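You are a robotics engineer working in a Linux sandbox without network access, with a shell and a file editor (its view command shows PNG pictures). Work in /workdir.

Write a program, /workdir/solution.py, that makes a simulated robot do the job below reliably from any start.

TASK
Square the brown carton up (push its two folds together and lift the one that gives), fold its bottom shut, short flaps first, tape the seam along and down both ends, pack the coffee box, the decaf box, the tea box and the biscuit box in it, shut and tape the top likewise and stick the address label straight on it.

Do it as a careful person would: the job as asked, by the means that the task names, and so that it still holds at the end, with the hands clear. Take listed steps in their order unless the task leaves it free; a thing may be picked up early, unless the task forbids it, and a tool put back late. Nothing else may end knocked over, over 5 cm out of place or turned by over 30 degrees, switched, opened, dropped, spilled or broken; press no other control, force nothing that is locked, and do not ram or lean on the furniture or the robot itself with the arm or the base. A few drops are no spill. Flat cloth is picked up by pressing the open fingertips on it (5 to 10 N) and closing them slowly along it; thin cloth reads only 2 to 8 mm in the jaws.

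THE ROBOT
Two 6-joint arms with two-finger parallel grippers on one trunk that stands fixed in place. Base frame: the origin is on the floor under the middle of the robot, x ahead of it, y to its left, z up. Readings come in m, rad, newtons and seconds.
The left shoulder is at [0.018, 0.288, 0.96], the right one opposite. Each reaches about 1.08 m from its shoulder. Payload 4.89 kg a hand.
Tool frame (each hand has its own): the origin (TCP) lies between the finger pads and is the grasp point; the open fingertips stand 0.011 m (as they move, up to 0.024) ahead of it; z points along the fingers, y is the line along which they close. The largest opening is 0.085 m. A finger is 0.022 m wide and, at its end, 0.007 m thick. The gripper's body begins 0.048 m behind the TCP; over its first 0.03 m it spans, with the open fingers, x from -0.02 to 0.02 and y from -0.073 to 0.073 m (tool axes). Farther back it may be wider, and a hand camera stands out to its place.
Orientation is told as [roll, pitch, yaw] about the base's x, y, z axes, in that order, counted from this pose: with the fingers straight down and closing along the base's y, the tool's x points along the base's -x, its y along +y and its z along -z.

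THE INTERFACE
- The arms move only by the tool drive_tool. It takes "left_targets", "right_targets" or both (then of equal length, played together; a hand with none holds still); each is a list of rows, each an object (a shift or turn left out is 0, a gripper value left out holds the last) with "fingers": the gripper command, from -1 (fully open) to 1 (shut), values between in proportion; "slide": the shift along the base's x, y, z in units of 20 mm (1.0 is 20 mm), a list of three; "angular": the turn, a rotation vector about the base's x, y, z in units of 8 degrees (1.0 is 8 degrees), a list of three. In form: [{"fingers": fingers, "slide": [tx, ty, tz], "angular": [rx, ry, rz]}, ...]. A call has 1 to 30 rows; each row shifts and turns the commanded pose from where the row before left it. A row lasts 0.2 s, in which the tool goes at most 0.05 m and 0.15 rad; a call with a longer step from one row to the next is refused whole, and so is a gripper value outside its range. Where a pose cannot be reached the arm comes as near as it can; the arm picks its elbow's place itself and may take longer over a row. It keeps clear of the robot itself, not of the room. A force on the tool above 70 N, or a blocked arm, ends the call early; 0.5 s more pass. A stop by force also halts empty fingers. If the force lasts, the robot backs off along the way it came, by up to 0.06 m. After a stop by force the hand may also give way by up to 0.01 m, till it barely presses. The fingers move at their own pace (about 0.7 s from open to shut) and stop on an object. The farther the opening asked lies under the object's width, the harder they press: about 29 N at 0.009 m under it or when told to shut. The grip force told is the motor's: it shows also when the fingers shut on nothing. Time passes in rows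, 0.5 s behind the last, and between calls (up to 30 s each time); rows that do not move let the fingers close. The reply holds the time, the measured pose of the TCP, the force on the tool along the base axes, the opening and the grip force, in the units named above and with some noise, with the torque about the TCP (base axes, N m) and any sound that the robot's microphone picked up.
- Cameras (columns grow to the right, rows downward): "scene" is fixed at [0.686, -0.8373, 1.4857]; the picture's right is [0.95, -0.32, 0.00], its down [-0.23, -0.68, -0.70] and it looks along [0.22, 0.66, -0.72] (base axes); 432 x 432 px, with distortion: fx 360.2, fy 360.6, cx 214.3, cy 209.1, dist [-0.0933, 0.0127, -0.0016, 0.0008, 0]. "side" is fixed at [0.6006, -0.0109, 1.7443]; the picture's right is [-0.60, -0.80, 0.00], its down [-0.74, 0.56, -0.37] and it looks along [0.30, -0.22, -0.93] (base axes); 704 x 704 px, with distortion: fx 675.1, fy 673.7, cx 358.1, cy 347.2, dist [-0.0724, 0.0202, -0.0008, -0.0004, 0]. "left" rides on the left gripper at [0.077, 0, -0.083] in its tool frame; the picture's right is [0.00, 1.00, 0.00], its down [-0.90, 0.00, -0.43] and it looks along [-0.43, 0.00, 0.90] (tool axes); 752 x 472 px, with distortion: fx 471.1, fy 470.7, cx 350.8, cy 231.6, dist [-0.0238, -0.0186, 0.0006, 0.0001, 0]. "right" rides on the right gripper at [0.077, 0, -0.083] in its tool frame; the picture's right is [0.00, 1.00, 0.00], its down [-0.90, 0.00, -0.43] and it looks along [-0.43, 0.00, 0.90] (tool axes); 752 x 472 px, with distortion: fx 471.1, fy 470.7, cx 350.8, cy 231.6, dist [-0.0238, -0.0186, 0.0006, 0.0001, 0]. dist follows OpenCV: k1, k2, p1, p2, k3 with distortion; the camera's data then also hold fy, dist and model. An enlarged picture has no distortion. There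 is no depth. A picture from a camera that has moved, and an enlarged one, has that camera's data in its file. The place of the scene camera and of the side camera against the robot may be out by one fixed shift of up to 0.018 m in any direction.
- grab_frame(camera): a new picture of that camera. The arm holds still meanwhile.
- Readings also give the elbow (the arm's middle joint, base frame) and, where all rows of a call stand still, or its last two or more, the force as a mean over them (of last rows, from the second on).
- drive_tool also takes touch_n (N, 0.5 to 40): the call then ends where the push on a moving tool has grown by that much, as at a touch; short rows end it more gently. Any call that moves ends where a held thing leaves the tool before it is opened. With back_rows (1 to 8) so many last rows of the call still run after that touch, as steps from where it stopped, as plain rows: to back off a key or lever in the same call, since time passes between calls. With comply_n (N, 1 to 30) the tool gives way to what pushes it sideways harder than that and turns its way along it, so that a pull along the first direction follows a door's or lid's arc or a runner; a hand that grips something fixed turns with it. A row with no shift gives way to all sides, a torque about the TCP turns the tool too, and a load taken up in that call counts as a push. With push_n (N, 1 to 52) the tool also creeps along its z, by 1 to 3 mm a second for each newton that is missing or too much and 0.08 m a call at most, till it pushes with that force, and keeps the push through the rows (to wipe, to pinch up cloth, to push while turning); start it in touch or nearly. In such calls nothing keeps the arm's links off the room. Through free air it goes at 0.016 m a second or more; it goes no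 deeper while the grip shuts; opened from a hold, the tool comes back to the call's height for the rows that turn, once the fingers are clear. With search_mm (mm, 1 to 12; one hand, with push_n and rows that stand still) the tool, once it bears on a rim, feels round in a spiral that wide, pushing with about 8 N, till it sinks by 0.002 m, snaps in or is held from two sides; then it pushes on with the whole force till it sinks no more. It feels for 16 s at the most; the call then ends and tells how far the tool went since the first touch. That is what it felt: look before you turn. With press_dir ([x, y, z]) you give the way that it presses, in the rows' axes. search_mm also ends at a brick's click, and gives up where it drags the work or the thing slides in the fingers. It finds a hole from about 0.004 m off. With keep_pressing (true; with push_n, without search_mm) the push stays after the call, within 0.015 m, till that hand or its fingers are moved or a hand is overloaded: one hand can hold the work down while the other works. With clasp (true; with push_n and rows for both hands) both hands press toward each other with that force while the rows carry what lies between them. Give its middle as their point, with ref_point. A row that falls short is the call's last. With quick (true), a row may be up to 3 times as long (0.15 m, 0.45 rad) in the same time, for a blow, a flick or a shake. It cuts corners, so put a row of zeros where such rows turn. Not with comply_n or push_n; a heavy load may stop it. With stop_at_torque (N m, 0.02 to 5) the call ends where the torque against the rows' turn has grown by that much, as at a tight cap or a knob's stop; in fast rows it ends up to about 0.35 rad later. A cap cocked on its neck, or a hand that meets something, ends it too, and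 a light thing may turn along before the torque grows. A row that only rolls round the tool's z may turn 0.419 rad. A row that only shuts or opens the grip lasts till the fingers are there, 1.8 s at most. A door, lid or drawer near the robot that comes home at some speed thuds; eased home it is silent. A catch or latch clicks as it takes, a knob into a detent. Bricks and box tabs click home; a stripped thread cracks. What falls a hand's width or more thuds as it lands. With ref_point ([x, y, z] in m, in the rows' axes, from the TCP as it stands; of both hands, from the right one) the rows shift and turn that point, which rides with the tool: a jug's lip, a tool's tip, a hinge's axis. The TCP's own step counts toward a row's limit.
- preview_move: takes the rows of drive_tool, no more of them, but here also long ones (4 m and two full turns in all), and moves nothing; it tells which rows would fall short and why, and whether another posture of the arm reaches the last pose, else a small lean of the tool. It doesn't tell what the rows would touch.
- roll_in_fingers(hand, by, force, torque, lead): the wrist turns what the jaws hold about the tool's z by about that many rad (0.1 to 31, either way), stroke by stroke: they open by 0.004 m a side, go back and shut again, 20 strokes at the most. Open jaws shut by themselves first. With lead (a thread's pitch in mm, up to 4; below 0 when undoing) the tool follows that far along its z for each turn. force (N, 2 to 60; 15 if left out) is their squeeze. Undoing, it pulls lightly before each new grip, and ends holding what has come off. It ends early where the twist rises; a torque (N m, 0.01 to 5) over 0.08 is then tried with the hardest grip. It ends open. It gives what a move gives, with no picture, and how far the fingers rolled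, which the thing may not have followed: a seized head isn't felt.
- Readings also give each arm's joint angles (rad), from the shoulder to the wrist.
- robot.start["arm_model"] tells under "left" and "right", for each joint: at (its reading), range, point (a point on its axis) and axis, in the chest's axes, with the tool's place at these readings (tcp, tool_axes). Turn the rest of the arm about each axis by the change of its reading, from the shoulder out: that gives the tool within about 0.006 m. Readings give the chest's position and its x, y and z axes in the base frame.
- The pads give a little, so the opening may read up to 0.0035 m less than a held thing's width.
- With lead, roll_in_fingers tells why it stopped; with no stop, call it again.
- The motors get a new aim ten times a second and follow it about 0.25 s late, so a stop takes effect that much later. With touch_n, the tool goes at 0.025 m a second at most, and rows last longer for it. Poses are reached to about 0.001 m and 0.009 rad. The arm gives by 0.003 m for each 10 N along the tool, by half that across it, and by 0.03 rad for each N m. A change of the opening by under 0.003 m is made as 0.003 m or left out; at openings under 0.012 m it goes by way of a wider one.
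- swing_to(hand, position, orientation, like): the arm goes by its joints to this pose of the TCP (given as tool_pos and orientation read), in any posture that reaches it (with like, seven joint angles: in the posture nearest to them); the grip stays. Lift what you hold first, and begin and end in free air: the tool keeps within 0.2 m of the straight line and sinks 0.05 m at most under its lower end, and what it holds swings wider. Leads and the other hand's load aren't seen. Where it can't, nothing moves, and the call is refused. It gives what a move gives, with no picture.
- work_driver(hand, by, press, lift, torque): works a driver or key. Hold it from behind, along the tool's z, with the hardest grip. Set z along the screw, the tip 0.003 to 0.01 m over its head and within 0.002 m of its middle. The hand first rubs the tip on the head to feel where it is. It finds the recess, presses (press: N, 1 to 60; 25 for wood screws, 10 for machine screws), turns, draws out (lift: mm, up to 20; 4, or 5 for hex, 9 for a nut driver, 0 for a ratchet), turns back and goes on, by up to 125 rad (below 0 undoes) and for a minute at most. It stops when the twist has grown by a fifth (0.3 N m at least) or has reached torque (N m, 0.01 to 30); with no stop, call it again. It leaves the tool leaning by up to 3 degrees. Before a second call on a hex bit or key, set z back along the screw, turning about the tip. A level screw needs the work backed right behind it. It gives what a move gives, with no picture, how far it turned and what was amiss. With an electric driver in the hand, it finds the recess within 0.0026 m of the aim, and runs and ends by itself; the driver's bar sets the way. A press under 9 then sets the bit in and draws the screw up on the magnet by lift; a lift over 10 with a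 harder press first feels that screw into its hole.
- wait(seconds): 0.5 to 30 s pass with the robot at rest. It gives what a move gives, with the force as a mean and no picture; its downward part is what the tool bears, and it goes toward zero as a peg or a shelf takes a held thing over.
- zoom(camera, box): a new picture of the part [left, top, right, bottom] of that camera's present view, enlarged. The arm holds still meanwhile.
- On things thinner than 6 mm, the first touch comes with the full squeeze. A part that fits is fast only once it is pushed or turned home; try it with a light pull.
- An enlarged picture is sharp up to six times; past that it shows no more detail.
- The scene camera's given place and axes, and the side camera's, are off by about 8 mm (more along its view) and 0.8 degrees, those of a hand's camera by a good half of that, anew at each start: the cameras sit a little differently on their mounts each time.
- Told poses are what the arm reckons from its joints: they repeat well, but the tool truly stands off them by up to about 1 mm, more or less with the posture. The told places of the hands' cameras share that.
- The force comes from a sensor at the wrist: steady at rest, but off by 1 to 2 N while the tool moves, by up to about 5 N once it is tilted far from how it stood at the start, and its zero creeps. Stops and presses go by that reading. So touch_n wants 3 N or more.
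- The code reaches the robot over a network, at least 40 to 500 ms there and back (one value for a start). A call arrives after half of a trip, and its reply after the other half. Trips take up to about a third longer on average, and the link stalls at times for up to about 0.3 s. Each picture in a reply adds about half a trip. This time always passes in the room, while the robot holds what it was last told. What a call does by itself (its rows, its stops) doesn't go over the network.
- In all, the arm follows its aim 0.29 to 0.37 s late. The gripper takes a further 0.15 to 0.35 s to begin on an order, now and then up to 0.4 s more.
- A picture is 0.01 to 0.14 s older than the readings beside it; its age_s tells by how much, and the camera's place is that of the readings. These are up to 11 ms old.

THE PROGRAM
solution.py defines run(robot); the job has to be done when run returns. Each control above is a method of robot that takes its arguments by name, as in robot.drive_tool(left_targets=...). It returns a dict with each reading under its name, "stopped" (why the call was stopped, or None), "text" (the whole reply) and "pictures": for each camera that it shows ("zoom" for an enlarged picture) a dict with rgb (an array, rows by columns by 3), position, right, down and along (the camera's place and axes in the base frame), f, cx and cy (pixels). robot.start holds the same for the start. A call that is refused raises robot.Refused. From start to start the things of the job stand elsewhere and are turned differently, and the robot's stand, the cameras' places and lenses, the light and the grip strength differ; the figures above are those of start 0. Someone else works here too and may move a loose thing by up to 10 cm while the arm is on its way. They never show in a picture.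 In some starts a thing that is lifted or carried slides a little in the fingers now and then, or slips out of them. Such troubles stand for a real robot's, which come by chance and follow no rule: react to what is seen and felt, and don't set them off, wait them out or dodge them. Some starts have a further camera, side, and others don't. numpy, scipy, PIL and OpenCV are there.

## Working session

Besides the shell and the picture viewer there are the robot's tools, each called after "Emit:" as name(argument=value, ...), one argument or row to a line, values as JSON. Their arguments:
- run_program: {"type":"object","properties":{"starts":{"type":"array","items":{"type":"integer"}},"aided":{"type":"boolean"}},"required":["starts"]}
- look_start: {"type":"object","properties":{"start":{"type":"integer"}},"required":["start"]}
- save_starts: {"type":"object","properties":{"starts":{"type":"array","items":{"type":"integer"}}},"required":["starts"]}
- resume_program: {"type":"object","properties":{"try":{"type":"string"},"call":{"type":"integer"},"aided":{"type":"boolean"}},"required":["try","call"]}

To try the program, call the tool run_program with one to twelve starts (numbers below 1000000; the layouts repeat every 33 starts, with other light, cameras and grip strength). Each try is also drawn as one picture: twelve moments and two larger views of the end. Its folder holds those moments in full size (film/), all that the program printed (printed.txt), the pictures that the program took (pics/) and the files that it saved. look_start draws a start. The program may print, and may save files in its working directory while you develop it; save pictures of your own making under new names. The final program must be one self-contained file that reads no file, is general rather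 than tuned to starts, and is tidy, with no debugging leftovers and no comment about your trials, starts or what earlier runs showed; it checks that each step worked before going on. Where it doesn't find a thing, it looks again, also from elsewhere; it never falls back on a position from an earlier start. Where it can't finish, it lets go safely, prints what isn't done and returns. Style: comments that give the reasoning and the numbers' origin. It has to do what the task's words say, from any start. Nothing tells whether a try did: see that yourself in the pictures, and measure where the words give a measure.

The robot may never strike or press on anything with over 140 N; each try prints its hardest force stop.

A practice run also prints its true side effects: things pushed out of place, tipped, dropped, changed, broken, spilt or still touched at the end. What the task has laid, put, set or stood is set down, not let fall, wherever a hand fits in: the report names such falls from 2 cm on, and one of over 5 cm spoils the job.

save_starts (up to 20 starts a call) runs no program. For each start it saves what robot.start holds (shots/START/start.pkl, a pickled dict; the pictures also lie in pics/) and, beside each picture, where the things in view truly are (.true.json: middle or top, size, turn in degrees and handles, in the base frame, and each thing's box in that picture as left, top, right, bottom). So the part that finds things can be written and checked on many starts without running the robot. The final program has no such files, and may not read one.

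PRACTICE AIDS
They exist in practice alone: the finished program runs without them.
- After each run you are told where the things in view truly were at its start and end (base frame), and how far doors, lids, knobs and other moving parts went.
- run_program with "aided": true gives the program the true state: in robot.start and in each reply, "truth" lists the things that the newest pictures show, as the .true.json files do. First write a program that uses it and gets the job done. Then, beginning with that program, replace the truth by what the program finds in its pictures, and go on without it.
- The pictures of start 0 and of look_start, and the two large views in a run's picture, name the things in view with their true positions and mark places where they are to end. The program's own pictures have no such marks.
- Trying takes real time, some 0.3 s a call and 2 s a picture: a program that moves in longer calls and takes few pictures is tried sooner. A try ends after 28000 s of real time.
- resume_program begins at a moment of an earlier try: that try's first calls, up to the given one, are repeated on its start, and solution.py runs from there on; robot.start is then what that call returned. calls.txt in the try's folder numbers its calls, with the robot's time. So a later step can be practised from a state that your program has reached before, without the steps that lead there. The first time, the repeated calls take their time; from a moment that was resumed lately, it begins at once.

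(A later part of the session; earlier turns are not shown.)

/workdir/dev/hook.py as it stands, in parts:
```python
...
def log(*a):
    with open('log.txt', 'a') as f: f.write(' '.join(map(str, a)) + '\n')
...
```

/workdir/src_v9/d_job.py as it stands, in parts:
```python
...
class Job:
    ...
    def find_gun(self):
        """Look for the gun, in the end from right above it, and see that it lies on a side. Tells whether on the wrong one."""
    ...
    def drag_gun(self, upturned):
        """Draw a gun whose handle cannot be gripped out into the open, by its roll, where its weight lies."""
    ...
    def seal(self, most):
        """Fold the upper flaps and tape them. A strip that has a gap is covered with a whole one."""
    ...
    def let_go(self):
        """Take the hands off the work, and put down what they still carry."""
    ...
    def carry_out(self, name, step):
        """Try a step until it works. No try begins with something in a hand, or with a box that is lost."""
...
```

```bash
cd /workdir && sed -n 640,1030p src/d_job.py
```

```text
            if self.carton.near(self.spot.shifted(turn=2), 0.025, 6):  # folding turns it a little to the left
                return
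            self.clasp(self.spot)
        raise Trouble("the carton does not stay at the work spot")

    # ------------------------------------------------------------ folding

    def fold_short_flaps(self, most):
        """Fold both short flaps at once, so that the pushes cancel, and leave the right hand on them."""
        arms, pair = self.arms, 0.04

        def on_flap(hand, angle, radius=0.058, tilt=None, gap=0.0):
            axes = end_axes(hand, np.interp(angle, [0, 90], [30, 18]) if tilt is None else tilt)
            along, out = vec(0, -SIDE[hand] * sin(angle), cos(angle)), vec(0, SIDE[hand] * cos(angle), sin(angle))
            point = vec(0, SIDE[hand] * HALF_LONG, self.shape.middle + SHORT_HINGE) + along * radius
            return self.carton.pose(tip_at(point + out * (CARD + HALF_FINGER * abs(out @ axes[:, 0]) + gap), axes, pair))

        for hand in HANDS:
            self.travel(hand, on_flap(hand, 0, gap=0.03))
        angles = (*span(-10, most, 5), *span(most, 88, 8))
        arms.follow({hand: [on_flap(hand, a) for a in angles] for hand in HANDS})
        # The left hand keeps its flap down from near the crease, leaning out of the right one's way.
        arms.follow({LEFT: [on_flap(LEFT, 88, 0.03, 48)], RIGHT: [on_flap(RIGHT, 88)]}, step=0.008)
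        arms.pressing[LEFT] = arms.aim[LEFT]
        arms.follow({RIGHT: [on_flap(RIGHT, a) for a in span(88, 40, 10)] + [on_flap(RIGHT, 40, 0.1, gap=0.03)]})

        def astride(y, height):  # beyond the seam, where the near flap does not reach
            point = vec(0.042, y, self.shape.middle + SHORT_HINGE + CARD + height)
            return self.carton.pose(tip_at(point, rot(Z, spin) @ DOWN, OPEN))

        # The camera goes behind, as nearly as the wrist's range allows.
        for spin in (180, 185, 175, 190, 170, 195, 165, 200, 160):
            if all(in_reach(RIGHT, astride(y, 0)) and abs(posture(RIGHT, astride(y, 0)).q[5]) < 2.91 for y in (0, -0.025)):
                break
        self.travel(RIGHT, self.above(RIGHT, astride(-0.025, 0), 0.1))
        arms.follow({RIGHT: [astride(-0.025, 0.05), astride(-0.02, 0.03), astride(-0.008, 0.012), astride(0, -0.003)]},
                    step=0.008)
        arms.pressing[RIGHT] = arms.aim[RIGHT]
        arms.follow({LEFT: [on_flap(LEFT, 88, 0.03, 48, 0.015), on_flap(LEFT, 30, 0.05, 48, 0.04)]}, step=0.02)

    def fold_long_flap(self, hand, side, y, axes):
        """Press on a long flap's edge and lead it down. A plain push would only slide the carton.

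        axes gives the hand's axes for each angle of the flap. Gives the way to let the flap up again.
        """
        arms = self.arms

        def on_edge(angle, radius, lift=0.0):
            along, out = vec(-side * sin(angle), 0, cos(angle)), vec(side * cos(angle), 0, sin(angle))
            point = vec(side * HALF_WIDE, y, self.shape.middle + LONG_HINGE + lift) + along * radius + out * CARD
            return self.carton.pose(tip_at(point, axes(angle), 0.0))

        self.travel(hand, self.above(hand, on_edge(0, FLAP), 0.025))
        lower = arms.feel(hand, on_edge(0, FLAP), -Z)
        if lower is None:
            raise Trouble("a long flap is not where it should be")
        # 3 mm inside the edge gives about 10 N, enough to hold the carton by friction.
        arms.follow({hand: [on_edge(a, np.interp(a, [30, 60, 90], [0.072, 0.068, 0.06]),
                                    -lower * max(0, 1 - a / 90) + 0.004 * max(0, a / 30 - 2)) for a in span(0, 92, 3)]})
        arms.pressing[hand] = arms.aim[hand]
        return [on_edge(a, 0.062, 0.006) for a in span(90, 35, 12)] + [on_edge(25, 0.07, 0.04)]

    def fold(self, most):
        """Short flaps, near flap, far flap. Let go, the long ones spring halfway back."""
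        arms = self.arms
        for _ in range(4):
            self.settle()
            near_done, far_done = self.shape.near > 0, self.shape.far > 0
            if near_done and far_done:
                return
            if not (near_done or far_done):
                self.fold_short_flaps(most)
            if not near_done:
                leave = self.fold_long_flap(LEFT, -1, 0.068, lambda angle: rot(X, -20) @ rot(Y, -20 - angle / 5) @ DOWN)
                if RIGHT in arms.pressing:  # even when it has sprung back, that flap keeps the short ones down
                    arms.go(RIGHT, self.above(RIGHT, arms.aim[RIGHT], 0.11), step=0.02)
                arms.follow({LEFT: leave}, step=0.02)
            if not far_done:
                top = self.carton.at(HALF_WIDE, -0.03, self.shape.middle + HALF_TUBE + 0.01)
                axes = self.carton.axes.T @ leaning_to_reach(RIGHT, [top], self.carton.axes @ DOWN, 0.0)
                arms.follow({RIGHT: self.fold_long_flap(RIGHT, 1, -0.03, lambda angle: axes)}, step=0.02)
        raise Trouble("the flaps do not fold")

    def hold_seam(self):
        """Press both long flaps flat near the left end, with a finger on each."""
        arms = self.arms
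        hold = self.carton.pose(tip_at(vec(0, 0.085, self.shape.middle + HALF_SHUT), end_axes(LEFT, 25), 0.064))
        self.travel(LEFT, moved(hold, Z * 0.08))
        zero = arms.force(LEFT)
        arms.go(LEFT, hold, step=0.01)
        arms.bear(LEFT, moved(hold, -Z * 0.007), -Z, 24, zero)
        if abs(arms.pose(LEFT).p[2] - hold.p[2]) > 0.006:
            raise Trouble("the flaps do not lie flat")
        self.shape = self.shape._replace(short=90, near=90, far=90)

    # ------------------------------------------------------------ taping

    def gun_way(self, place, grasp):
        """Poses that roll the gripped gun up on the edge of its nose, lift it and swing it to the right.

        Lifted level, it would turn in a weak grip under its own weight, which lies 70 mm ahead of
        the fingers. Rolled by 55 degrees it bears mostly on one jaw. So it goes level only for want of room.
        The way ends low and near the bench's edge: what falls from there stays within reach.
        """
        around, shares = self.obstacles("gun"), np.linspace(0, 1, 12)
        handle = rod((-0.055 - grasp.p @ X) * grasp.R[0], (0, 0, 0), 0.017)
        for yaw, lift in itertools.product((0, -15, -30, -45), (0.1, 0.15)):
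            turns = [rot(Z, yaw * share) @ rot(X, 55 * share) for share in shares]
            way = [place.pose(Pose(GUN_NOSE + turn @ (grasp.p - GUN_NOSE), turn @ grasp.R, 0.0)) for turn in turns]
            nearer, swing = self.bench.place.at(0.08)[0] - way[-1].p[0], wrap(place.yaw + yaw + 60)
            way += [Pose(way[-1].p + vec(nearer * share ** 2, 0, lift * share),
                         rot(Z, place.yaw + yaw - swing * share) @ rot(X, 55 + 15 * share) @ grasp.R, 0.0) for share in shares[1:]]
            if all(is_free(RIGHT, pose, around, 0.005, handle) for pose in way[5:]):
                return way
        return [moved(place.pose(grasp._replace(w=0.0)), Z * 0.1 * share) for share in shares]

    def grip_gun(self, pose, balls, way_home):
        """Go down on the handle and shut the jaws. Tells whether they hold it."""
        arms, before = self.arms, moved(pose, -pose.R[:, 2] * 0.06)
        self.travel(RIGHT, before)
        if not arms.go(RIGHT, pose, step=0.005, touch=8) and arms.take(RIGHT, HANDLE_WIDTH, 0.0, balls):
            self.carried, self.gun, self.way_home = Carried("gun", RIGHT), None, way_home
            return True
        arms.grip(RIGHT, pose.w)
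        arms.go(RIGHT, before, step=0.015)
        return False

    def take_gun(self):
        """Grip the handle from above, with the hand leant back no more than its reach demands."""
        for _ in range(6):
            upturned, place = self.find_gun(), self.gun
            grasp = next((grasp for grasp in (Pose(GUN_GRIP, rot(Y, -pitch) @ DOWN, 0.05) for pitch in (0, 5, 10, 15))
                          if all(is_free(RIGHT, moved(each.pose(grasp), Z * up), self.obstacles("gun", "sheet"))
                                 for each in (place, self.gun_home) for up in (0, 0.06))), None)
            if upturned or grasp is None:
                self.lift_gun_home(upturned)
            elif self.grip_gun(place.pose(grasp), gun_balls(grasp), self.gun_way(self.gun_home, grasp)[::-1]):
                return self.arms.follow({RIGHT: self.gun_way(place, grasp)})
        raise Trouble("the tape gun could not be picked up")

    def topple_gun(self, lie):
        """Push over a gun that stands on edge; onto its plate, if there is room on that side.

        Its roll is 48 mm wide and its weight lies about 55 mm up, so it tips at 24 degrees: after 35 mm
        of a push 85 mm up. From that high, the bench's friction keeps it from sliding instead.
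        """
        place, hub, plate = self.gun, gun_parts(lie)[1].mean(axis=0), np.sign(GUN_LIES[lie][0])

        def room(side):
            landing = Block(place, (0.05, side * 0.08 - 0.05, 0), (0.23, side * 0.08 + 0.05, 0)).foot()
            on_bench = (self.bench.place.local(place.at(0.08, side * 0.08)) - self.bench.low)[:2].min() - 0.03
            return min(0, on_bench, *(block.gap(landing) / 4 for block in self.obstacles("gun", "bench", "sheet")))

        side = max((plate, -plate), key=room)
        tips = [place.at(hub[0], side * y, z) for y, z in ((-0.045, 0.17), (-0.045, 0.085), (0.022, 0.085), (0, 0.17))]
        axes = leaning_to_reach(RIGHT, tips, rot(Z, wrap(place.yaw, 180)) @ DOWN, 0.0)
        self.travel(RIGHT, tip_at(tips[0], axes, 0.0), room=0.1)
        self.arms.follow({RIGHT: [tip_at(tip, axes, 0.0) for tip in tips[1:3]]}, step=0.005, touch=10)
        self.arms.go(RIGHT, tip_at(tips[3], axes, 0.0), step=0.015)

    def end_grasps(self, place):
        """Poses in the gun's axes that take its handle's end where it lies at a place, the most upright first."""
        around = self.obstacles("gun", "sheet") + gun_blocks(place)[1:]  # where it lies flat, the sheet does not stand
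        grasps = [Pose(GUN_END, rot(X, tilt) @ rot(Y, pitch) @ rot(Z, spin) @ DOWN, 0.06)
                  for tilt in (0, 12, -12, 24, -24) for pitch in (0, -15, 15, -30, 30, -45, 45) for spin in (0, 180)]
        return [grasp for grasp in grasps
                if all(is_free(RIGHT, place.pose(moved(grasp, -grasp.R[:, 2] * back)), around) for back in (0, 0.06))]

    def drag_gun(self, upturned):
        """Draw a gun whose handle cannot be gripped out into the open, by its roll, where its weight lies."""
        place, around = self.gun, self.obstacles("gun", "sheet")
        top = place.at(GUN_HUB[0], -GUN_HUB[1] if upturned else GUN_HUB[1], 2 * GUN_HUB[2])

        def gaps(way):  # to the things around, and to the bench's edges
            outline = np.vstack([part.foot() for part in gun_blocks(Place(place.origin + way, place.yaw))])
            hub = self.bench.place.local(top + way)
            return vec(*(block.gap(outline) for block in around[1:]), *(hub - self.bench.low - 0.07)[:2], self.bench.high[1] - hub[1] - 0.07)

        needed = np.minimum(gaps(np.zeros(3)), 0) - 0.003
        ways = [rot(Z, angle) @ X * length for angle in range(0, 360, 20) for length in (0.05, 0.1, 0.15)]
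        ways = [way for way in ways if all(np.all(gaps(way * share) > needed) for share in (0.25, 0.5, 0.75, 1))]
        ways.sort(key=lambda way: (not self.end_grasps(Place(place.origin + way, place.yaw)),
                                   np.linalg.norm(place.origin + way - self.gun_home.origin)))
        for way, hand, tilt, spin in itertools.product(ways, (RIGHT, LEFT), (0, 15, 30), (0, 45, -45, 90, -90, 135, -135)):
            pose = tip_at(top, rot(np.cross(Z, SHOULDER[hand] - top), tilt) @ rot(Z, spin) @ DOWN, 0.0)
            if all(is_free(hand, moved(pose, way * share + Z * up), around) for share in (0, 0.5, 1) for up in (0, 0.04)):
                self.drag(hand, pose, way, 15)  # over three times its weight, for the fingertip to hold better than the bench
                self.gun = Place(place.origin + way, place.yaw)
                return
        raise Trouble("the tape gun is out of reach")

    def slide_gun_home(self):
        """Draw the gun home along the bench, where it cannot fall again. Tells whether there was a free way."""
        around = self.obstacles("gun", "sheet")
        ways = [[self.gun.toward(self.gun_home, share, share ** late) for share in np.linspace(0, 1, 13)] for late in (1, 3, 0.4)]
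        ways = [way for way in ways if all(block.gap(part.foot()) > 0 for place in way[2:-1]
                                           for part in gun_blocks(place) for block in around[1:])]
        for grasp, way in itertools.product(self.end_grasps(self.gun), ways):
            poses = [place.pose(grasp._replace(w=0.0)) for place in way]
            if all(is_free(RIGHT, pose, around) for pose in poses):
                if self.grip_gun(self.gun.pose(grasp), rod((0, 0, 0), (0, 0, 0), 0.015), poses):
                    self.put_gun_back()
                return True
        return False

    def lift_gun_home(self, upturned):
        """Lay a gun that lies upside down, or hemmed in, on its plate at home.

        Taken by the end of its handle, it swings down between the pads as it is lifted. It is
        then set on its nose, leaning to the side that is to lie below, and lowered about that.
        """
        around, length = self.obstacles("gun", "sheet"), GUN_NOSE[0] + ROLLER_RADIUS - GUN_END[0]
        steps = [(0, length + 0.03, 0), (0.7 * length, length + 0.02, 65)] + [
            (length * (1 - cos(angle)), length * sin(angle), min(65, 30 + angle)) for angle in span(72, 0, 6)]
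        for grasp, turn in itertools.product(self.end_grasps(self.gun), (0, 15, -15)):
            axes = rot(Z, 0 if (grasp.R[1, 1] < 0) == upturned else 180) @ DOWN
            way = [self.gun_home.shifted(turn=turn).pose(Pose(GUN_END + vec(x, 0, z), rot(Y, -ahead) @ axes, 0.0)) for x, z, ahead in steps]
            if all(is_free(RIGHT, pose, around) for pose in way):
                break
        else:
            return self.drag_gun(upturned)
        pose = self.gun.pose(grasp)
        if self.grip_gun(pose, rod((0, 0, 0.06), (0, 0, length - 0.06), 0.07), way):
            back = unit((SHOULDER[RIGHT] - pose.p) * (1, 1, 0))
            lifted = [moved(self.arms.aim[RIGHT], Z * (length + 0.03) + back * drawn) for drawn in span(0, 0.4, 0.02)]
            self.arms.go(RIGHT, next((each for each in lifted if in_reach(RIGHT, each)), lifted[-1]), step=0.015)
            self.put_gun_back()

    def put_gun_back(self):
        self.travel(RIGHT, self.way_home[0], step=0.03)
        self.arms.follow({RIGHT: [moved(pose, Z * 0.01) for pose in self.way_home[1:]]}, step=0.025)
        # A drooping nose lands first; the bench turns the gun level again in the fingers with under 6 N.
        self.set_down(self.way_home[-1], 0.05, force=9)
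        self.gun = self.gun_home
        self.arms.shift(RIGHT, Z * 0.07, step=0.02)

    def restore_gun(self):
        """Find the gun where it has fallen, which is somewhat ahead of the fingers, and bring it home."""
        x, y, _ = self.arms.lost_at
        self.gun, self.carried = Place((x + 0.05, y, self.eyes.height), 0), None
        for _ in range(4):
            self.find_gun()
            if self.gun.near(self.gun_home, 0.04, 20) or not self.slide_gun_home():
                return

    def see_gun(self):
        """How the gun sits in the fingers: while it hangs level, its weight can turn it in them."""
        grip = Place(self.arms.aim[RIGHT].p, self.carton.yaw)
        self.arms.pressing[RIGHT] = self.arms.aim[RIGHT]
        for across in (0, -0.04):
            picture = self.look(LEFT, grip.at(across, 0.28, 0.1), grip.origin, grip.yaw - 90)
            grasp = self.eyes.gun_grasp(picture, self.arms.pose(RIGHT))
            if grasp and np.linalg.norm(rotvec(grasp.R @ DOWN)) < math.radians(20):
                return grasp
        raise Trouble("the tape gun does not sit well in the fingers")

    def lay_tape(self):
        """One strip up the right end, along the seam and down the left end.

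        The tape sticks from about 4 N on, while 0.9 N m about the grip prises the jaws open. So the
        gun points at each face as squarely as the wrist allows, though always with its roller
        trailing: a leading roller catches on the carton's edge.
        """
        arms, top, end = self.arms, self.shape.middle + HALF_SHUT, HALF_LONG + CARD
        felt = np.zeros(3)  # how far the faces lie from where they seemed, in the carton's axes
        soft = 0.0009       # what the wrist gives, at the roller, for each newton across the gun

        def roller(y, z, facing, trail, force=0.0, off=0.0):
            """The pose that presses the roller on a point whose surface faces that far from up."""
            normal = vec(0, sin(facing), cos(facing))
            nose, side = vec(0, -sin(trail), -cos(trail)), vec(0, -cos(trail), sin(trail))
            gun = np.c_[nose, side, np.cross(nose, side)]
            lever = gun @ (GUN_ROLLER - grasp.p)
            across = normal - unit(lever) * (normal @ unit(lever))
            centre = vec(0, y, top + z) + felt + normal * (ROLLER_RADIUS + off)
            return self.carton.pose(Pose(centre - lever - force * (GIVE * normal + soft * across), gun @ grasp.R, 0.0))

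        def drive(*poses, step=0.008, settle=False):
            """Gives the force at the end."""
            arms.follow({RIGHT: list(poses)}, step=step, turn=5, settle=settle)
            return arms.force(RIGHT)

        def press(y, z, facing, trail, force, give, tries=5):
            pose, inward = roller(y, z, facing, trail, force), -vec(0, sin(facing), cos(facing))
            felt[:] += inward * arms.bear(RIGHT, pose, self.carton.axes @ inward, force, zero, give, tries)

        grasp = Pose(GUN_GRIP, DOWN)
        self.travel(RIGHT, roller(-end, -0.05, -90, 13, off=0.05), step=0.03, turn=5)
        grasp = self.see_gun()
        self.hold_seam()
        arms.heard.clear()
        zero = drive(roller(-end, -0.05, -90, 13, off=0.015), step=0.015, settle=True)
        force = 5.8
        press(-end, -0.05, -90, 13, force, GIVE + soft, tries=3)
        # The tape is heard as it takes hold. In weak jaws the gun turns until its plate bears on the
        # carton's edge instead. Each 5 mm higher, the plate has 1 mm more room for the roller to take up.
        for z in (-0.045, -0.04, -0.035, -0.03):
            if "rip" not in arms.heard:
                force += 1
                drive(roller(-end, z, -90, 13, force), settle=True)
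        # Jaws that have yielded press only while they yield further, so the roller rises slightly inward.
        # The corner is a step: the short flap's crease lies 7.5 mm under the long flaps' top.
        drive(roller(-end, -0.014, -90, 13, force + 1), roller(-end, -0.0075, -85, 14, 4), roller(-end, -0.0075, -70, 16, 3),
              *(roller(-HALF_LONG, 0, *turn) for turn in ((-60, 18, 2), (-40, 22, 2), (-20, 26, 3), (0, 28, 5))), step=0.02)
        press(-0.104, 0, 0, 28, 8, 0.0005)
        drive(roller(-0.06, 0, 0, 28, 8))
        if "rip" not in arms.heard:
            raise Trouble("no tape comes off the roll")

        steep = next((trail for trail in (70, 68) if in_reach(RIGHT, roller(end, -0.055, 90, trail, 6), 0)), 66)

        def corner():  # the roller goes wide round the second one, so that it is sure to be off the top
            return [roller(HALF_LONG, 0, 0, 34, 6), roller(HALF_LONG, 0, 25, 46, 3), roller(HALF_LONG, 0, 55, 58, off=0.003),
                    roller(end, -0.004, 80, 66, off=0.006), roller(end, -0.014, 90, steep, off=0.006)]

        # The tape now holds the flaps. The left hand leaves the seam for the far left corner,
        # where it leans so that its arm leaves the most room for the right one.
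        passing = np.vstack([balls for pose in corner()
                             for balls in (arm_balls(RIGHT, pose) + (0, 0, 0, ARM_MARGIN), placed(gun_balls(grasp), pose.p, pose.R))])
        holds = [self.carton.pose(tip_at(vec(0.066, y, top + 0.007), lean(toward, 60, -158), 0.0))
                 for y in (0.07, 0.088) for toward in np.arange(45, 66, 2.5)]
        hold = max(holds, key=lambda pose: (in_reach(LEFT, moved(pose, Z * 0.04), 0.006),
                                            min(0.03, ball_gap(arm_balls(LEFT, pose), passing))))
        arms.pressing[RIGHT] = arms.aim[RIGHT]
        arms.shift(LEFT, Z * 0.04, step=0.012)
        self.travel(LEFT, moved(hold, Z * 0.04))
        arms.bear(LEFT, moved(hold, -Z * 0.009), -Z, 22, arms.force(LEFT))

        for y in (-0.06, 0.02, 0.1):
            drive(roller(y, 0, 0, 28, 8))
            press(y, 0, 0, 28, 8, 0.0005)
        zero = drive(*corner(), settle=True)
        press(end, -0.014, 90, steep, 6, 0.0007)
        drive(roller(end, -0.055, 90, steep, 6), step=0.005)
        # As the gun is drawn away, the tape parts at the last point pressed.
        drive(roller(end, -0.055, 90, 66, off=0.015), roller(end, -0.05, 90, 30, off=0.045),
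              roller(end, 0.06, 90, 22, off=0.06), roller(0, 0.06, 0, 20), step=0.015)
        arms.shift(LEFT, Z * 0.04, step=0.015)

    def taped(self):
        top = self.shape.middle + HALF_SHUT
        pictures = [self.look(hand, self.carton.at(-0.05, SIDE[hand] * 0.3, top + 0.16), self.carton.at(0, SIDE[hand] * 0.08, top + 0.02),
                              self.carton.yaw - SIDE[hand] * 78) for hand in HANDS]
        found = self.eyes.carton(pictures, self.bench.place.origin, self.carton, [Shape(self.shape.kind, 90, 90, 90, 90)])
        return bool(found) and self.eyes.taped(pictures, found[0], top)

    def seal(self, most):
        """Fold the upper flaps and tape them. A strip that has a gap is covered with a whole one."""
        kind = self.shape.kind
        while not (self.strips[kind] and self.taped()):
            self.fold(most)
            if self.strips[kind] == 3:
                if self.shape.near < 90:
                    raise Trouble("the tape does not hold the flaps")
                return print("The tape holds the flaps, but is not seen to run from end to end.")
            self.take_gun()
            self.lay_tape()
            self.strips[kind] += 1
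            self.put_gun_back()

    # ------------------------------------------------------------ the label

    def label_grasp(self, carton):
        """A hand and its pose that pinch the label's overhang from the front with the carton at a place, or None."""
        around = self.obstacles("feeder", "carton") + self.shape.blocks(carton)
        for pitch, hand in itertools.product((25, 32, 39), HANDS):
            axes = pinch_axes(hand, pitch)
            pose = self.label.pose(tip_at(vec(PINCHED - LABEL_LONG / 2, 0, LABEL_HEIGHT), axes, 0.0))._replace(w=0.03)
            if in_reach(hand, moved(pose, Z * 0.1)) and all(is_free(hand, moved(pose, -self.label.axes[:, 0] * back), around, 0.01)
                                                            for back in (0, 0.04)):
                return hand, pose
        return None

    def slide_aside(self):
        """Move the shut carton along the bench's edge until it no longer stands before the label."""
        for shift in sorted(np.arange(-0.24, 0.3, 0.02), key=abs):
            goal = Place(self.carton.origin + Y * shift, self.carton.yaw)
            fingers = centred_block(goal, 0.16, 0.4, 0.1).foot()
            if (self.label_grasp(goal) and min(block.gap(fingers) for block in gun_blocks(self.gun)) > 0
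                    and all(in_reach(hand, goal.pose(edge_at(vec(0, SIDE[hand] * y, 0.08), end_axes(hand, 33, -38), 0.0)))
                            for hand in HANDS for y in (HALF_LONG, HALF_LONG + 0.055))):
                return self.clasp(goal)
        raise Trouble("the label cannot be reached")

    def take_label(self):
        arms = self.arms
        for _ in range(5):
            self.find_label()
            if self.label_grasp(self.carton) is None:
                self.slide_aside()
                self.see_carton()
```

```bash
cd /workdir && sed -n 1030,1161p src/d_job.py; grep -n "=== step\|PIC" runs/064_start404/log.txt | sed -n 1,60p | cut -c1-120
```

```text
                self.see_carton()
                continue
            hand, pose = self.label_grasp(self.carton)
            ahead = self.label.axes[:, 0]
            self.travel(hand, moved(pose, Z * 0.03 - ahead * 0.04), room=0.1)
            # The label bends about the feeder's edge, 13 mm beyond the fingertips: they are to point at it.
            pinch = moved(pose, -Z * 0.013 * pose.R[2, 2] / (pose.R[:, 2] @ ahead))
            arms.follow({hand: [moved(pose, -ahead * 0.04), pose, pinch]}, step=0.008)
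            arms.grip(hand, 0.0)
            arms.follow({hand: [moved(pinch._replace(w=0.0), Z * up - ahead * back) for up, back in ((0.03, 0.005), (0.125, 0.02))]},
                        step=0.008)
            return hand
        raise Trouble("the label could not be picked up")

    def see_label(self, hand, guess, parts):
        """The label on or over the carton, seen along its middle line, where its bend does not mislead."""
        top = 2 * HALF_SHUT
        return self.eyes.label(self.look(hand, guess.at(0, SIDE[hand] * 0.13, top + 0.26), guess.at(0, -SIDE[hand] * 0.03, top),
                                         guess.yaw - SIDE[hand] * 90), guess, parts)

    def stick_label(self):
        """Lower the label on the near flap, drooping end first, and press it on from the middle outward."""
        arms, top, half = self.arms, 2 * HALF_SHUT, LABEL_WIDE / 2
        self.see_carton()
        hand = self.take_label()
        other, side = OTHER[hand], SIDE[hand]
        seat = self.carton.shifted(-HALF_WIDE / 2)

        def holding(place, y, z, pitch, opening=0.0):
            return place.pose(tip_at(vec(0, side * y, top + z), rot(Z, -side * 90) @ pinch_axes(hand, pitch), opening))

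        def over(y, z, opening=0.03):
            return seat.pose(tip_at(vec(0, side * y, top + z), rot(X, side * 6) @ rot(Y, -6) @ rot(Z, side * 90) @ DOWN, opening))

        def dab(ys, opening):  # rubbing would drag the carton along
            arms.follow({other: [over(y, z, opening) for y in ys for z in (0.008, deep, deep, 0.008)]}, step=0.008)

        self.travel(hand, holding(seat, 0.045, 0.13, 5), room=0.15, step=0.02)
        arms.go(hand, holding(seat, 0.045, 0.06, 5), step=0.006)
        arms.pressing[hand] = arms.aim[hand]
        # Only its end touches so far, and slides freely: a label that has turned in the fingers can be set straight.
        seen = self.see_label(other, seat, [np.array([(x, side * y, top + z) for x in (-half, half) for y, z in ((-0.079, 0), (0.05, 0.062))])])
        if seen is None:
            raise Trouble("the label is not in the fingers")
        straight = Place(seat.points(seen.local(seat.origin) * X), 2 * seat.yaw - seen.yaw)
        arms.follow({hand: [holding(straight, *way) for way in ((0.045, 0.06, 5), (0.055, 0.03, 20), (0.059, 0.014, 32))]},
                    step=0.005, turn=4)
        arms.pressing[hand] = arms.aim[hand]
        self.travel(other, over(0, 0.04))
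        deep = -0.002 - arms.bear(other, over(0, -0.002), -Z, 10, arms.force(other))
        dab((0, -0.023, -0.046, -0.069), 0.03)
        arms.follow({other: [over(0.012, 0.008), over(0.012, deep)]}, step=0.008)
        arms.pressing[other] = arms.aim[other]
        # Pinned down, the label peels off the lower finger as that is drawn back.
        arms.go(hand, holding(straight, 0.059, 0.014, 32, 0.013))
        arms.go(hand, holding(straight, 0.1, 0.014, 32, 0.013), step=0.004)
        arms.go(hand, holding(straight, 0.19, 0.07, 32, 0.013), step=0.015)
        dab((0.012, 0.03, 0.05, 0.069), 0.03)
        dab(span(0.069, -0.069, 0.024), 0.046)
        arms.shift(other, Z * 0.05)
        seen = self.see_label(other, seat, [corners((-half, half), (-LABEL_LONG / 2, LABEL_LONG / 2), [top])])
        if seen is None or not seen.near(seat, 0.02, 5):
            print("The label does not seem to lie straight on the carton.")

    # ------------------------------------------------------------ the whole

    def prepare(self):
        self.survey()
        self.spot = self.choose_spot()

    def steps(self):
        lying = Shape("lying")
        return [("find the things", self.prepare), ("square the carton", self.square),
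                ("shut and tape the bottom", lambda: self.seal(132)),
                ("lay it on its side", lambda: self.tip_over(Shape("inverted", 90, 90, 90, 90), lying)),
                ("stand it upright", lambda: self.tip_over(lying, Shape("upright"))), ("pack the boxes", self.pack),
                ("shut and tape the top", lambda: self.seal(97)), ("stick the label on", self.stick_label)]

    def let_go(self):
        """Take the hands off the work, and put down what they still carry."""
        arms = self.arms
        arms.pressing.clear()
        for hand in HANDS:
            pose = arms.aim[hand]
            if pose.p[2] < self.eyes.height + 0.38:
                back = pose if arms.load[hand] is not None else moved(pose, -pose.R[:, 2] * 0.025)
                arms.follow({hand: [back, self.above(hand, back, 0.15)]}, step=0.015)
        if self.carried and arms.load[self.carried.hand] is not None:
            if self.carried.name == "gun":
                self.put_gun_back()
            else:
                self.park_box([self.work_zone()])
        for hand in HANDS:
            self.rest(hand)

    def recover(self):
        """After a trouble: let go, find what has slipped from the fingers and fetch the gun home."""
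        self.let_go()
        if self.carried and self.carried.name == "gun":
            self.restore_gun()
        elif self.carried:
            self.boxes[self.carried.name] = self.search_box(self.carried.name, self.arms.lost_at)
            self.carried = None

    def attempt(self, name, step):
        try:
            step()
            return True
        except (Trouble, self.arms.robot.Refused) as trouble:
            print(f"Could not {name}: {trouble}.")
            return False

    def carry_out(self, name, step):
        """Try a step until it works. No try begins with something in a hand, or with a box that is lost."""
        for _ in range(7):
            if self.attempt(name, step):
                return True
            if not any(self.attempt("recover", self.recover) for _ in range(3)) and self.carried:
                break
        return False

    def work(self):
        steps = self.steps()
        for index, (name, step) in enumerate(steps):
            if not self.carry_out(name, step):
                return print("Not done: " + "; ".join(name for name, _ in steps[index:]) + ".")
        self.attempt("let go", self.let_go)
        print("All steps are done.")


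def run(robot):
    Job(robot).work()
1:=== step 0 find the things at call 0 cpu 1 real 0
3:[2] PIC left survey>look:1031
5:[4] PIC left survey>look:1031
7:[6] PIC right survey>look:1031
10:[9] PIC right survey>look:1031
13:[12] PIC left overview>look:1031
15:[14] PIC right overview>look:1031
17:[16] PIC right overview>look:1031
30:=== step 1 square the carton at call 19 cpu 11 real 62
32:[21] PIC left move_box>take_box:1201
45:[31] PIC left see_carton>look:1031
47:[33] PIC right see_carton>look:1031
57:[42] PIC left see_carton>look:1031
59:[44] PIC right see_carton>look:1031
77:[61] PIC left see_carton>look:1031
79:[63] PIC right see_carton>look:1031
88:[71] PIC left see_carton>look:1031
90:[73] PIC right see_carton>look:1031
92:=== step 2 shut and tape the bottom at call 73 cpu 15 real 221
94:[75] PIC left see_carton>look:1031
96:[77] PIC right see_carton>look:1031
123:[103] PIC left see_carton>look:1031
125:[105] PIC right see_carton>look:1031
128:[107] PIC right find_gun>look:1031
138:[115] PIC left see_gun>look:1031
187:[163] PIC left taped>look:1031
189:[165] PIC right taped>look:1031
193:[167] PIC left see_carton>look:1031
195:[169] PIC right see_carton>look:1031
198:[171] PIC right find_gun>look:1031
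208:[179] PIC left see_gun>look:1031
249:[219] PIC left taped>look:1031
251:[221] PIC right taped>look:1031
254:=== step 3 END at call 221
```

```bash
cd /workdir && cat > dev/x_drag.py <<'EOF'

def experiment(job, spy):
    self = job
    up = self.find_gun(); log('XX gun', self.gun, up, 'home', self.gun_home)
    for i in range(2):
        self.drag_gun(up); log('XX expected', self.gun)
        up = self.find_gun(); log('XX found', self.gun, up)
    self.carry_out("seal", lambda: self.seal(132))
    self.let_go()
EOF
python3 dev/build.py dev --pic 064 107 --exp dev/x_drag.py; ls runs | grep 064
```

```text
064_start107
064_start214
064_start230
064_start404Traceback (most recent call last):
  File "/workdir/dev/build.py", line 14, in <module>
    D['call']=int(k); D['state']=base64.b64encode(T[int(k)]['job']).decode(); D['first']=int(a[a.index('--first')+1]) if '--first' in a else 0
                                                  ~^^^^^^^^
KeyError: 107
```

```bash
cd /workdir && python3 dev/build.py dev --pic 064_start404 107 --exp dev/x_drag.py
```

```text
resume /workdir/runs/064_start404 call 107
```

Emit:
resume_program(
  try="064_start404",
  call=107,
  aided=true,
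)

```text
start 404: the program ran to its end; ended at 554 s after 77 calls; force stops 0; side effects: none; picture: runs/068_start404/film.png
truly, at the start (base frame, m): brown carton middle [0.756, -0.195, 0.742], turned -94.0 degrees; coffee box middle [0.895, 0.176, 0.761], turned -3.0 degrees; brown carton inside top [0.712, -0.192, 0.818], turned -94.0 degrees; decaf box middle [0.759, 0.237, 0.761], turned -168.0 degrees; tea box middle [0.777, -0.013, 0.76], turned 119.0 degrees; biscuit box middle [0.665, 0.154, 0.759], turned -88.0 degrees; address label middle [0.921, -0.01, 0.815], turned -105.0 degrees; brown carton back bottom flap middle [0.658, -0.339, 0.751], turned to 0.0 degrees (shut 90.0, open 0.0); brown carton back wall middle [0.747, -0.344, 0.751], turned to 178.0 degrees (shut 90.0, open 0.0); brown carton front bottom flap middle [0.668, -0.189, 0.742], turned to 0.0 degrees (shut 90.0, open 0.0); brown carton left bottom flap middle [0.674, -0.154, 0.748], turned to 0.0 degrees (shut 90.0, open 0.0); brown carton back top flap middle [0.835, -0.35, 0.751], turned to 0.0 degrees (shut 90.0, open 0.0); brown carton left wall middle [0.759, -0.16, 0.748], turned to 2.0 degrees (shut 90.0, open 0.0); brown carton front top flap middle [0.845, -0.2, 0.742], turned to 0.0 degrees (shut 90.0, open 0.0); brown carton left top flap middle [0.843, -0.165, 0.748], turned to 0.0 degrees (shut 90.0, open 0.0); red tape gun middle [0.779, -0.645, 0.769], turned 24.0 degrees
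truly, at the end (base frame, m): brown carton middle [0.61, -0.193, 0.866], turned -68.0 degrees; coffee box middle [0.895, 0.176, 0.761], turned -3.0 degrees; brown carton inside top [0.681, -0.165, 0.911], turned -68.0 degrees; decaf box middle [0.759, 0.237, 0.761], turned -168.0 degrees; tea box middle [0.773, 0.101, 0.76], turned -180.0 degrees; biscuit box middle [0.665, 0.154, 0.759], turned -88.0 degrees; address label middle [0.921, -0.01, 0.815], turned -105.0 degrees; brown carton front bottom flap middle [0.645, -0.179, 0.917], turned to 90.3 degrees (shut 90.0, open 0.0); brown carton right bottom flap middle [0.71, -0.234, 0.913], turned to 90.0 degrees (shut 90.0, open 0.0); brown carton right wall middle [0.724, -0.27, 0.866], turned to 88.9 degrees (shut 90.0, open 0.0); brown carton back bottom flap middle [0.718, -0.153, 0.917], turned to 90.3 degrees (shut 90.0, open 0.0); brown carton left bottom flap middle [0.653, -0.098, 0.913], turned to 90.0 degrees (shut 90.0, open 0.0)
truly, parts that move: brown carton back bottom flap turns from 90 (shut) to 0 (open) degrees: 0 at the start, -0.1 to 90.3 on the way, 90.3 at the end; brown carton back wall turns from 90 (shut) to 0 (open) degrees: 178 at the start, 61.6 to 178 on the way, 91.1 at the end; brown carton front bottom flap turns from 90 (shut) to 0 (open) degrees: 0 at the start, 0 to 90.3 on the way, 90.3 at the end; brown carton left bottom flap turns from 90 (shut) to 0 (open) degrees: 0 at the start, 0 to 126.4 on the way, 90 at the end; brown carton back top flap turns from 90 (shut) to 0 (open) degrees: 0 at the start, 0 to 7.2 on the way, 1.6 at the end; brown carton left wall turns from 90 (shut) to 0 (open) degrees: 2 at the start, 2 to 118.4 on the way, 88.9 at the end; brown carton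 front top flap turns from 90 (shut) to 0 (open) degrees: 0 at the start, 0 to 1.4 on the way, 0 at the end; brown carton left top flap turns from 90 (shut) to 0 (open) degrees: 0 at the start, 0 to 0 on the way, 0 at the end
```

```bash
cd /workdir && grep -n "XX\|drag\|!!!\|taped\|gun " runs/068_start404/log.txt | cut -c1-200; sed -n '/lay_tape/p' runs/068_start404/log.txt | cut -c1-200 | head -20
```

```text
3:   find gun (0.710 -0.693 204.8) err 2,2,0.8 0.87 [126 22 43]
4:   gun ((0.708 -0.694 384.8), 'flat') err 0,1,0.8 (np.float32(0.8278988), [4834, 26880, 6600, 2262, 3771, 13752, 3253, 14338])
5:XX gun (0.708 -0.694 384.8) False home (0.707 -0.692 24.9)
6:[110] t341 drag>travel:1011 R[807 -619 863]e[0 1 0]F[0 -1 -0]w0.0
7:[111] t344 drag>feel:341 R[806 -619 822]e[-0 0 10]F[0 -1 2]w0.0 >> stopped in row 13 (right hand): the force on the tool change
8:[112] t346 drag_gun>drag:1298 R[806 -619 821]e[0 0 6]F[-3 0 12]w0.0
9:[113] t348 drag_gun>drag:1299 R[770 -589 822]e[1 -2 6]F[4 -4 11]w0.0
10:[114] t349 drag_gun>drag:1300 R[767 -587 856]e[-1 -0 0]F[0 -1 -1]w0.0
11:XX expected (0.670 -0.662 384.8)
14:   find gun (0.669 -0.665 205.2) err -3,1,0.2 0.95 [126 22 43]
15:   gun ((0.671 -0.663 385.2), 'flat') err -1,2,0.2 (np.float32(0.8282675), [4724, 26921, 7083, 2388, 4045, 13494, 3136, 14182])
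16:XX found (0.671 -0.663 385.2) False
17:[117] t384 drag>travel:1011 R[768 -588 862]e[-0 0 -0]F[1 -1 0]w0.0
18:[118] t387 drag>feel:341 R[768 -588 822]e[-0 -0 11]F[0 -1 0]w0.0 >> stopped in row 13 (right hand): the force on the tool change
19:[119] t388 drag_gun>drag:1298 R[768 -588 822]e[0 0 6]F[-3 0 12]w0.0
20:[120] t391 drag_gun>drag:1299 R[806 -619 822]e[-0 2 6]F[-3 2 12]w0.0
21:[121] t392 drag_gun>drag:1300 R[807 -621 856]e[-0 -0 0]F[1 -1 -1]w0.0
22:XX expected (0.709 -0.696 385.2)
25:   find gun (0.709 -0.694 205.4) err -1,2,0.4 0.92 [126 22 43]
26:   gun ((0.709 -0.694 385.3), 'flat') err -1,2,0.3 (np.float32(0.82573426), [5133, 26828, 6952, 2357, 4390, 14358, 3554, 14331])
27:XX found (0.709 -0.694 385.3) False
35:   find gun (0.712 -0.693 205.2) err 2,3,0.2 0.86 [126 22 43]
36:   gun ((0.709 -0.695 385.2), 'flat') err -1,2,0.2 (np.float32(0.8299301), [4950, 26924, 6527, 2205, 4207, 13760, 3391, 14167])
86:[178] PIC left taped>look:1035
88:[180] PIC right taped>look:1035
90:   taped True [0.19 0.19 0.19 0.19 0.19 0.19 0.19 0.19 0.19 0.19 0.19 0.18 0.18 0.19]
[134] t428 lay_tape>travel:1011 R[747 -352 1032]e[0 1 0]F[1 -3 -4]w22.0T[22 25 42]
[135] t429 lay_tape>travel:1011 R[740 -321 1055]e[-0 0 0]F[1 -2 -3]w22.0T[14 30 35]
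[139] t437 lay_tape>hold_seam:1632 L[645 -79 942]e[0 -0 5]F[0 -1 12]w66.8 R[739 -321 1055]e[-0 0 0]F[1 -2 -3]w22.0T[15 28 42]
[143] t444 lay_tape>drive:1822 L[646 -79 936]e[1 -1 12]F[-1 -2 23]w70.8 R[727 -289 1053]e[-1 -0 1]F[1 -3 -3]w22.0T[15 30 49]
[147] t452 lay_tape>drive:1822 L[645 -77 936]e[-0 1 11]F[-4 3 22]w71.6 R[717 -264 1058]e[0 -2 0]F[2 -8 -4]w22.8T[-49 2 24]
[148] t454 lay_tape>drive:1822 L[645 -78 936]e[0 1 11]F[-4 2 22]w71.6 R[716 -262 1062]e[0 -1 0]F[2 -7 -4]w22.8T[-51 -5 36] >> heard: rip
[149] t457 lay_tape>drive:1822 L[646 -80 936]e[1 -1 12]F[1 -4 22]w71.2 R[696 -211 1106]e[0 0 1]F[1 -3 3]w22.0T[-16 25 47] >> heard: rip, rip
[152] t462 lay_tape>drive:1822 L[646 -80 936]e[1 -1 12]F[0 -4 22]w71.6 R[676 -165 1104]e[-0 -0 2]F[2 -3 4]w22.4T[-33 3 41] >> heard: rip
[153] t464 seal>lay_tape:1867 L[645 -79 962]e[-0 -0 -3]F[0 -2 1]w64.0 R[676 -164 1105]e[-0 -0 3]F[1 -3 0]w22.0T[-6 26 40] >> stopped in row 4 (left hand): the held thing left the tool; 
[154] t465 lay_tape>_press_aga:375 R[676 -164 1104]e[-0 0 2]F[1 -2 6]w22.0T[-29 4 42]
[155] t466 seal>lay_tape:1867 L[644 -79 965]e[-0 -0 0]F[-0 -1 0]w64.0 R[676 -164 1104]e[-0 0 2]F[2 -2 6]w22.0T[-28 1 42]
[156] t471 lay_tape>travel:1011 L[722 -55 980]e[-1 0 1]F[-5 -2 0]w0.0 R[676 -164 1104]e[-1 0 2]F[2 -2 6]w22.0T[-25 2 41]
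[157] t475 lay_tape>bear:352 L[723 -55 939]e[0 1 9]F[-7 -1 19]w0.0 R[676 -164 1104]e[-1 0 2]F[2 -2 5]w22.0T[-28 7 51]
[158] t476 lay_tape>drive:1822 L[723 -55 939]e[0 1 9]F[-7 -2 19]w0.0 R[676 -164 1104]e[-1 0 2]F[2 -2 6]w22.0T[-28 8 50]
[160] t480 lay_tape>drive:1822 L[723 -54 939]e[1 1 9]F[-5 -1 18]w0.0 R[646 -91 1104]e[-0 -1 2]F[2 -4 5]w22.4T[-40 -6 46] >> heard: rip, rip
[162] t485 lay_tape>drive:1822 L[723 -54 939]e[1 1 9]F[-5 -1 18]w0.0 R[616 -17 1104]e[0 -1 2]F[1 -4 5]w22.4T[-38 5 46] >> heard: rip, rip
[164] t493 lay_tape>drive:1822 L[723 -54 939]e[1 1 9]F[-5 -1 19]w0.0 R[566 106 999]e[-0 -0 -0]F[1 -2 -3]w22.0T[24 39 38]
[168] t501 lay_tape>drive:1822 L[723 -55 939]e[1 1 9]F[-5 -1 19]w0.0 R[572 93 959]e[-1 1 -1]F[-0 2 -2]w22.4T[55 59 53] >> heard: rip
[169] t508 lay_tape>drive:1822 L[723 -55 939]e[1 1 9]F[-5 -1 19]w0.0 R[666 -140 1170]e[-1 -1 -2]F[1 -2 -3]w22.0T[15 35 33] >> heard: snap
[170] t509 seal>lay_tape:1880 L[722 -56 971]e[-1 -0 0]F[-4 -2 1]w0.0
```

```bash
cd /workdir && python3 dev/build.py final && cp solution.py final_v9.py && grep -n -i "trial\|start [0-9]\|run [0-9]\|earlier\|debug\|log(\|truth\|open(\|self.last\|pickle" solution.py; python3 -m pyflakes solution.py 2>&1 | head; wc solution.py; awk '{ if (length($0) > 140) c++ } END { print c+0, "lines over 140" }' solution.py; sed -n 1,40p solution.py
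```

```text
584:                for trial in (best + step, best - step):
585:                    value = score(trial)
587:                        best, top = trial, value
615:        red, green, blue = np.log(cv2.GaussianBlur(self.rgb.astype(np.float32), (0, 0), 0.9) + 8).transpose(2, 0, 1)
886:            red, green, blue = np.log(picture.sample(picture.rgb, grid) + 8.0).transpose(2, 0, 1)
python3.13: No module named pyflakes
  2059  14060 114790 solution.py
6 lines over 140
"""Square a flat carton, tape its bottom, pack four boxes, tape its top and label it.

Lengths are in metres, angles in degrees unless a name says otherwise, forces in newtons.
Everything is found with the two hand cameras and by touch. The carton is worked at the
bench's near edge, where both arms reach it. In the carton's own axes x points away from
the robot across the seam, y to the left along the seam and z up from the bench.
"""
import copy
import itertools
import math
import re
from collections import Counter, namedtuple

import cv2
import numpy as np
from scipy.optimize import least_squares
from scipy.spatial.transform import Rotation

X, Y, Z = np.eye(3)
LEFT, RIGHT = "left", "right"
HANDS = (LEFT, RIGHT)
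SIDE = {LEFT: 1, RIGHT: -1}
OTHER = {LEFT: RIGHT, RIGHT: LEFT}

# The carton, as measured on it. Its creases turn about the card's inner face.
CARD = 0.0035
HALF_LONG, HALF_WIDE = 0.11, 0.075      # half the inner length and width
LONG_HINGE, SHORT_HINGE = 0.051, 0.047  # flap creases, from the middle of the walls
FLAP = 0.075
HALF_TUBE = LONG_HINGE + FLAP           # middle of the walls to the edge of an open flap
HALF_SHUT = LONG_HINGE + CARD           # middle of the walls to the outside of a shut end
HALF_FLAT = HALF_LONG + HALF_WIDE       # middle of the flat carton to either fold

# The goods (length, width, height), in the order in which the task names them.
BOXES = {"coffee": (0.090, 0.056, 0.042), "decaf": (0.090, 0.056, 0.042),
         "tea": (0.075, 0.052, 0.040), "biscuit": (0.085, 0.048, 0.038)}

# The tape gun, lying on its side: x from the handle's middle to the nose, z up.
GUN_GRIP = np.array([0.047, 0.0, 0.0325])  # as near the heavy roll as the fingers fit
GUN_END = np.array([-0.04, 0.0, 0.028])    # near enough to the handle's end for that to swing past the palm
```

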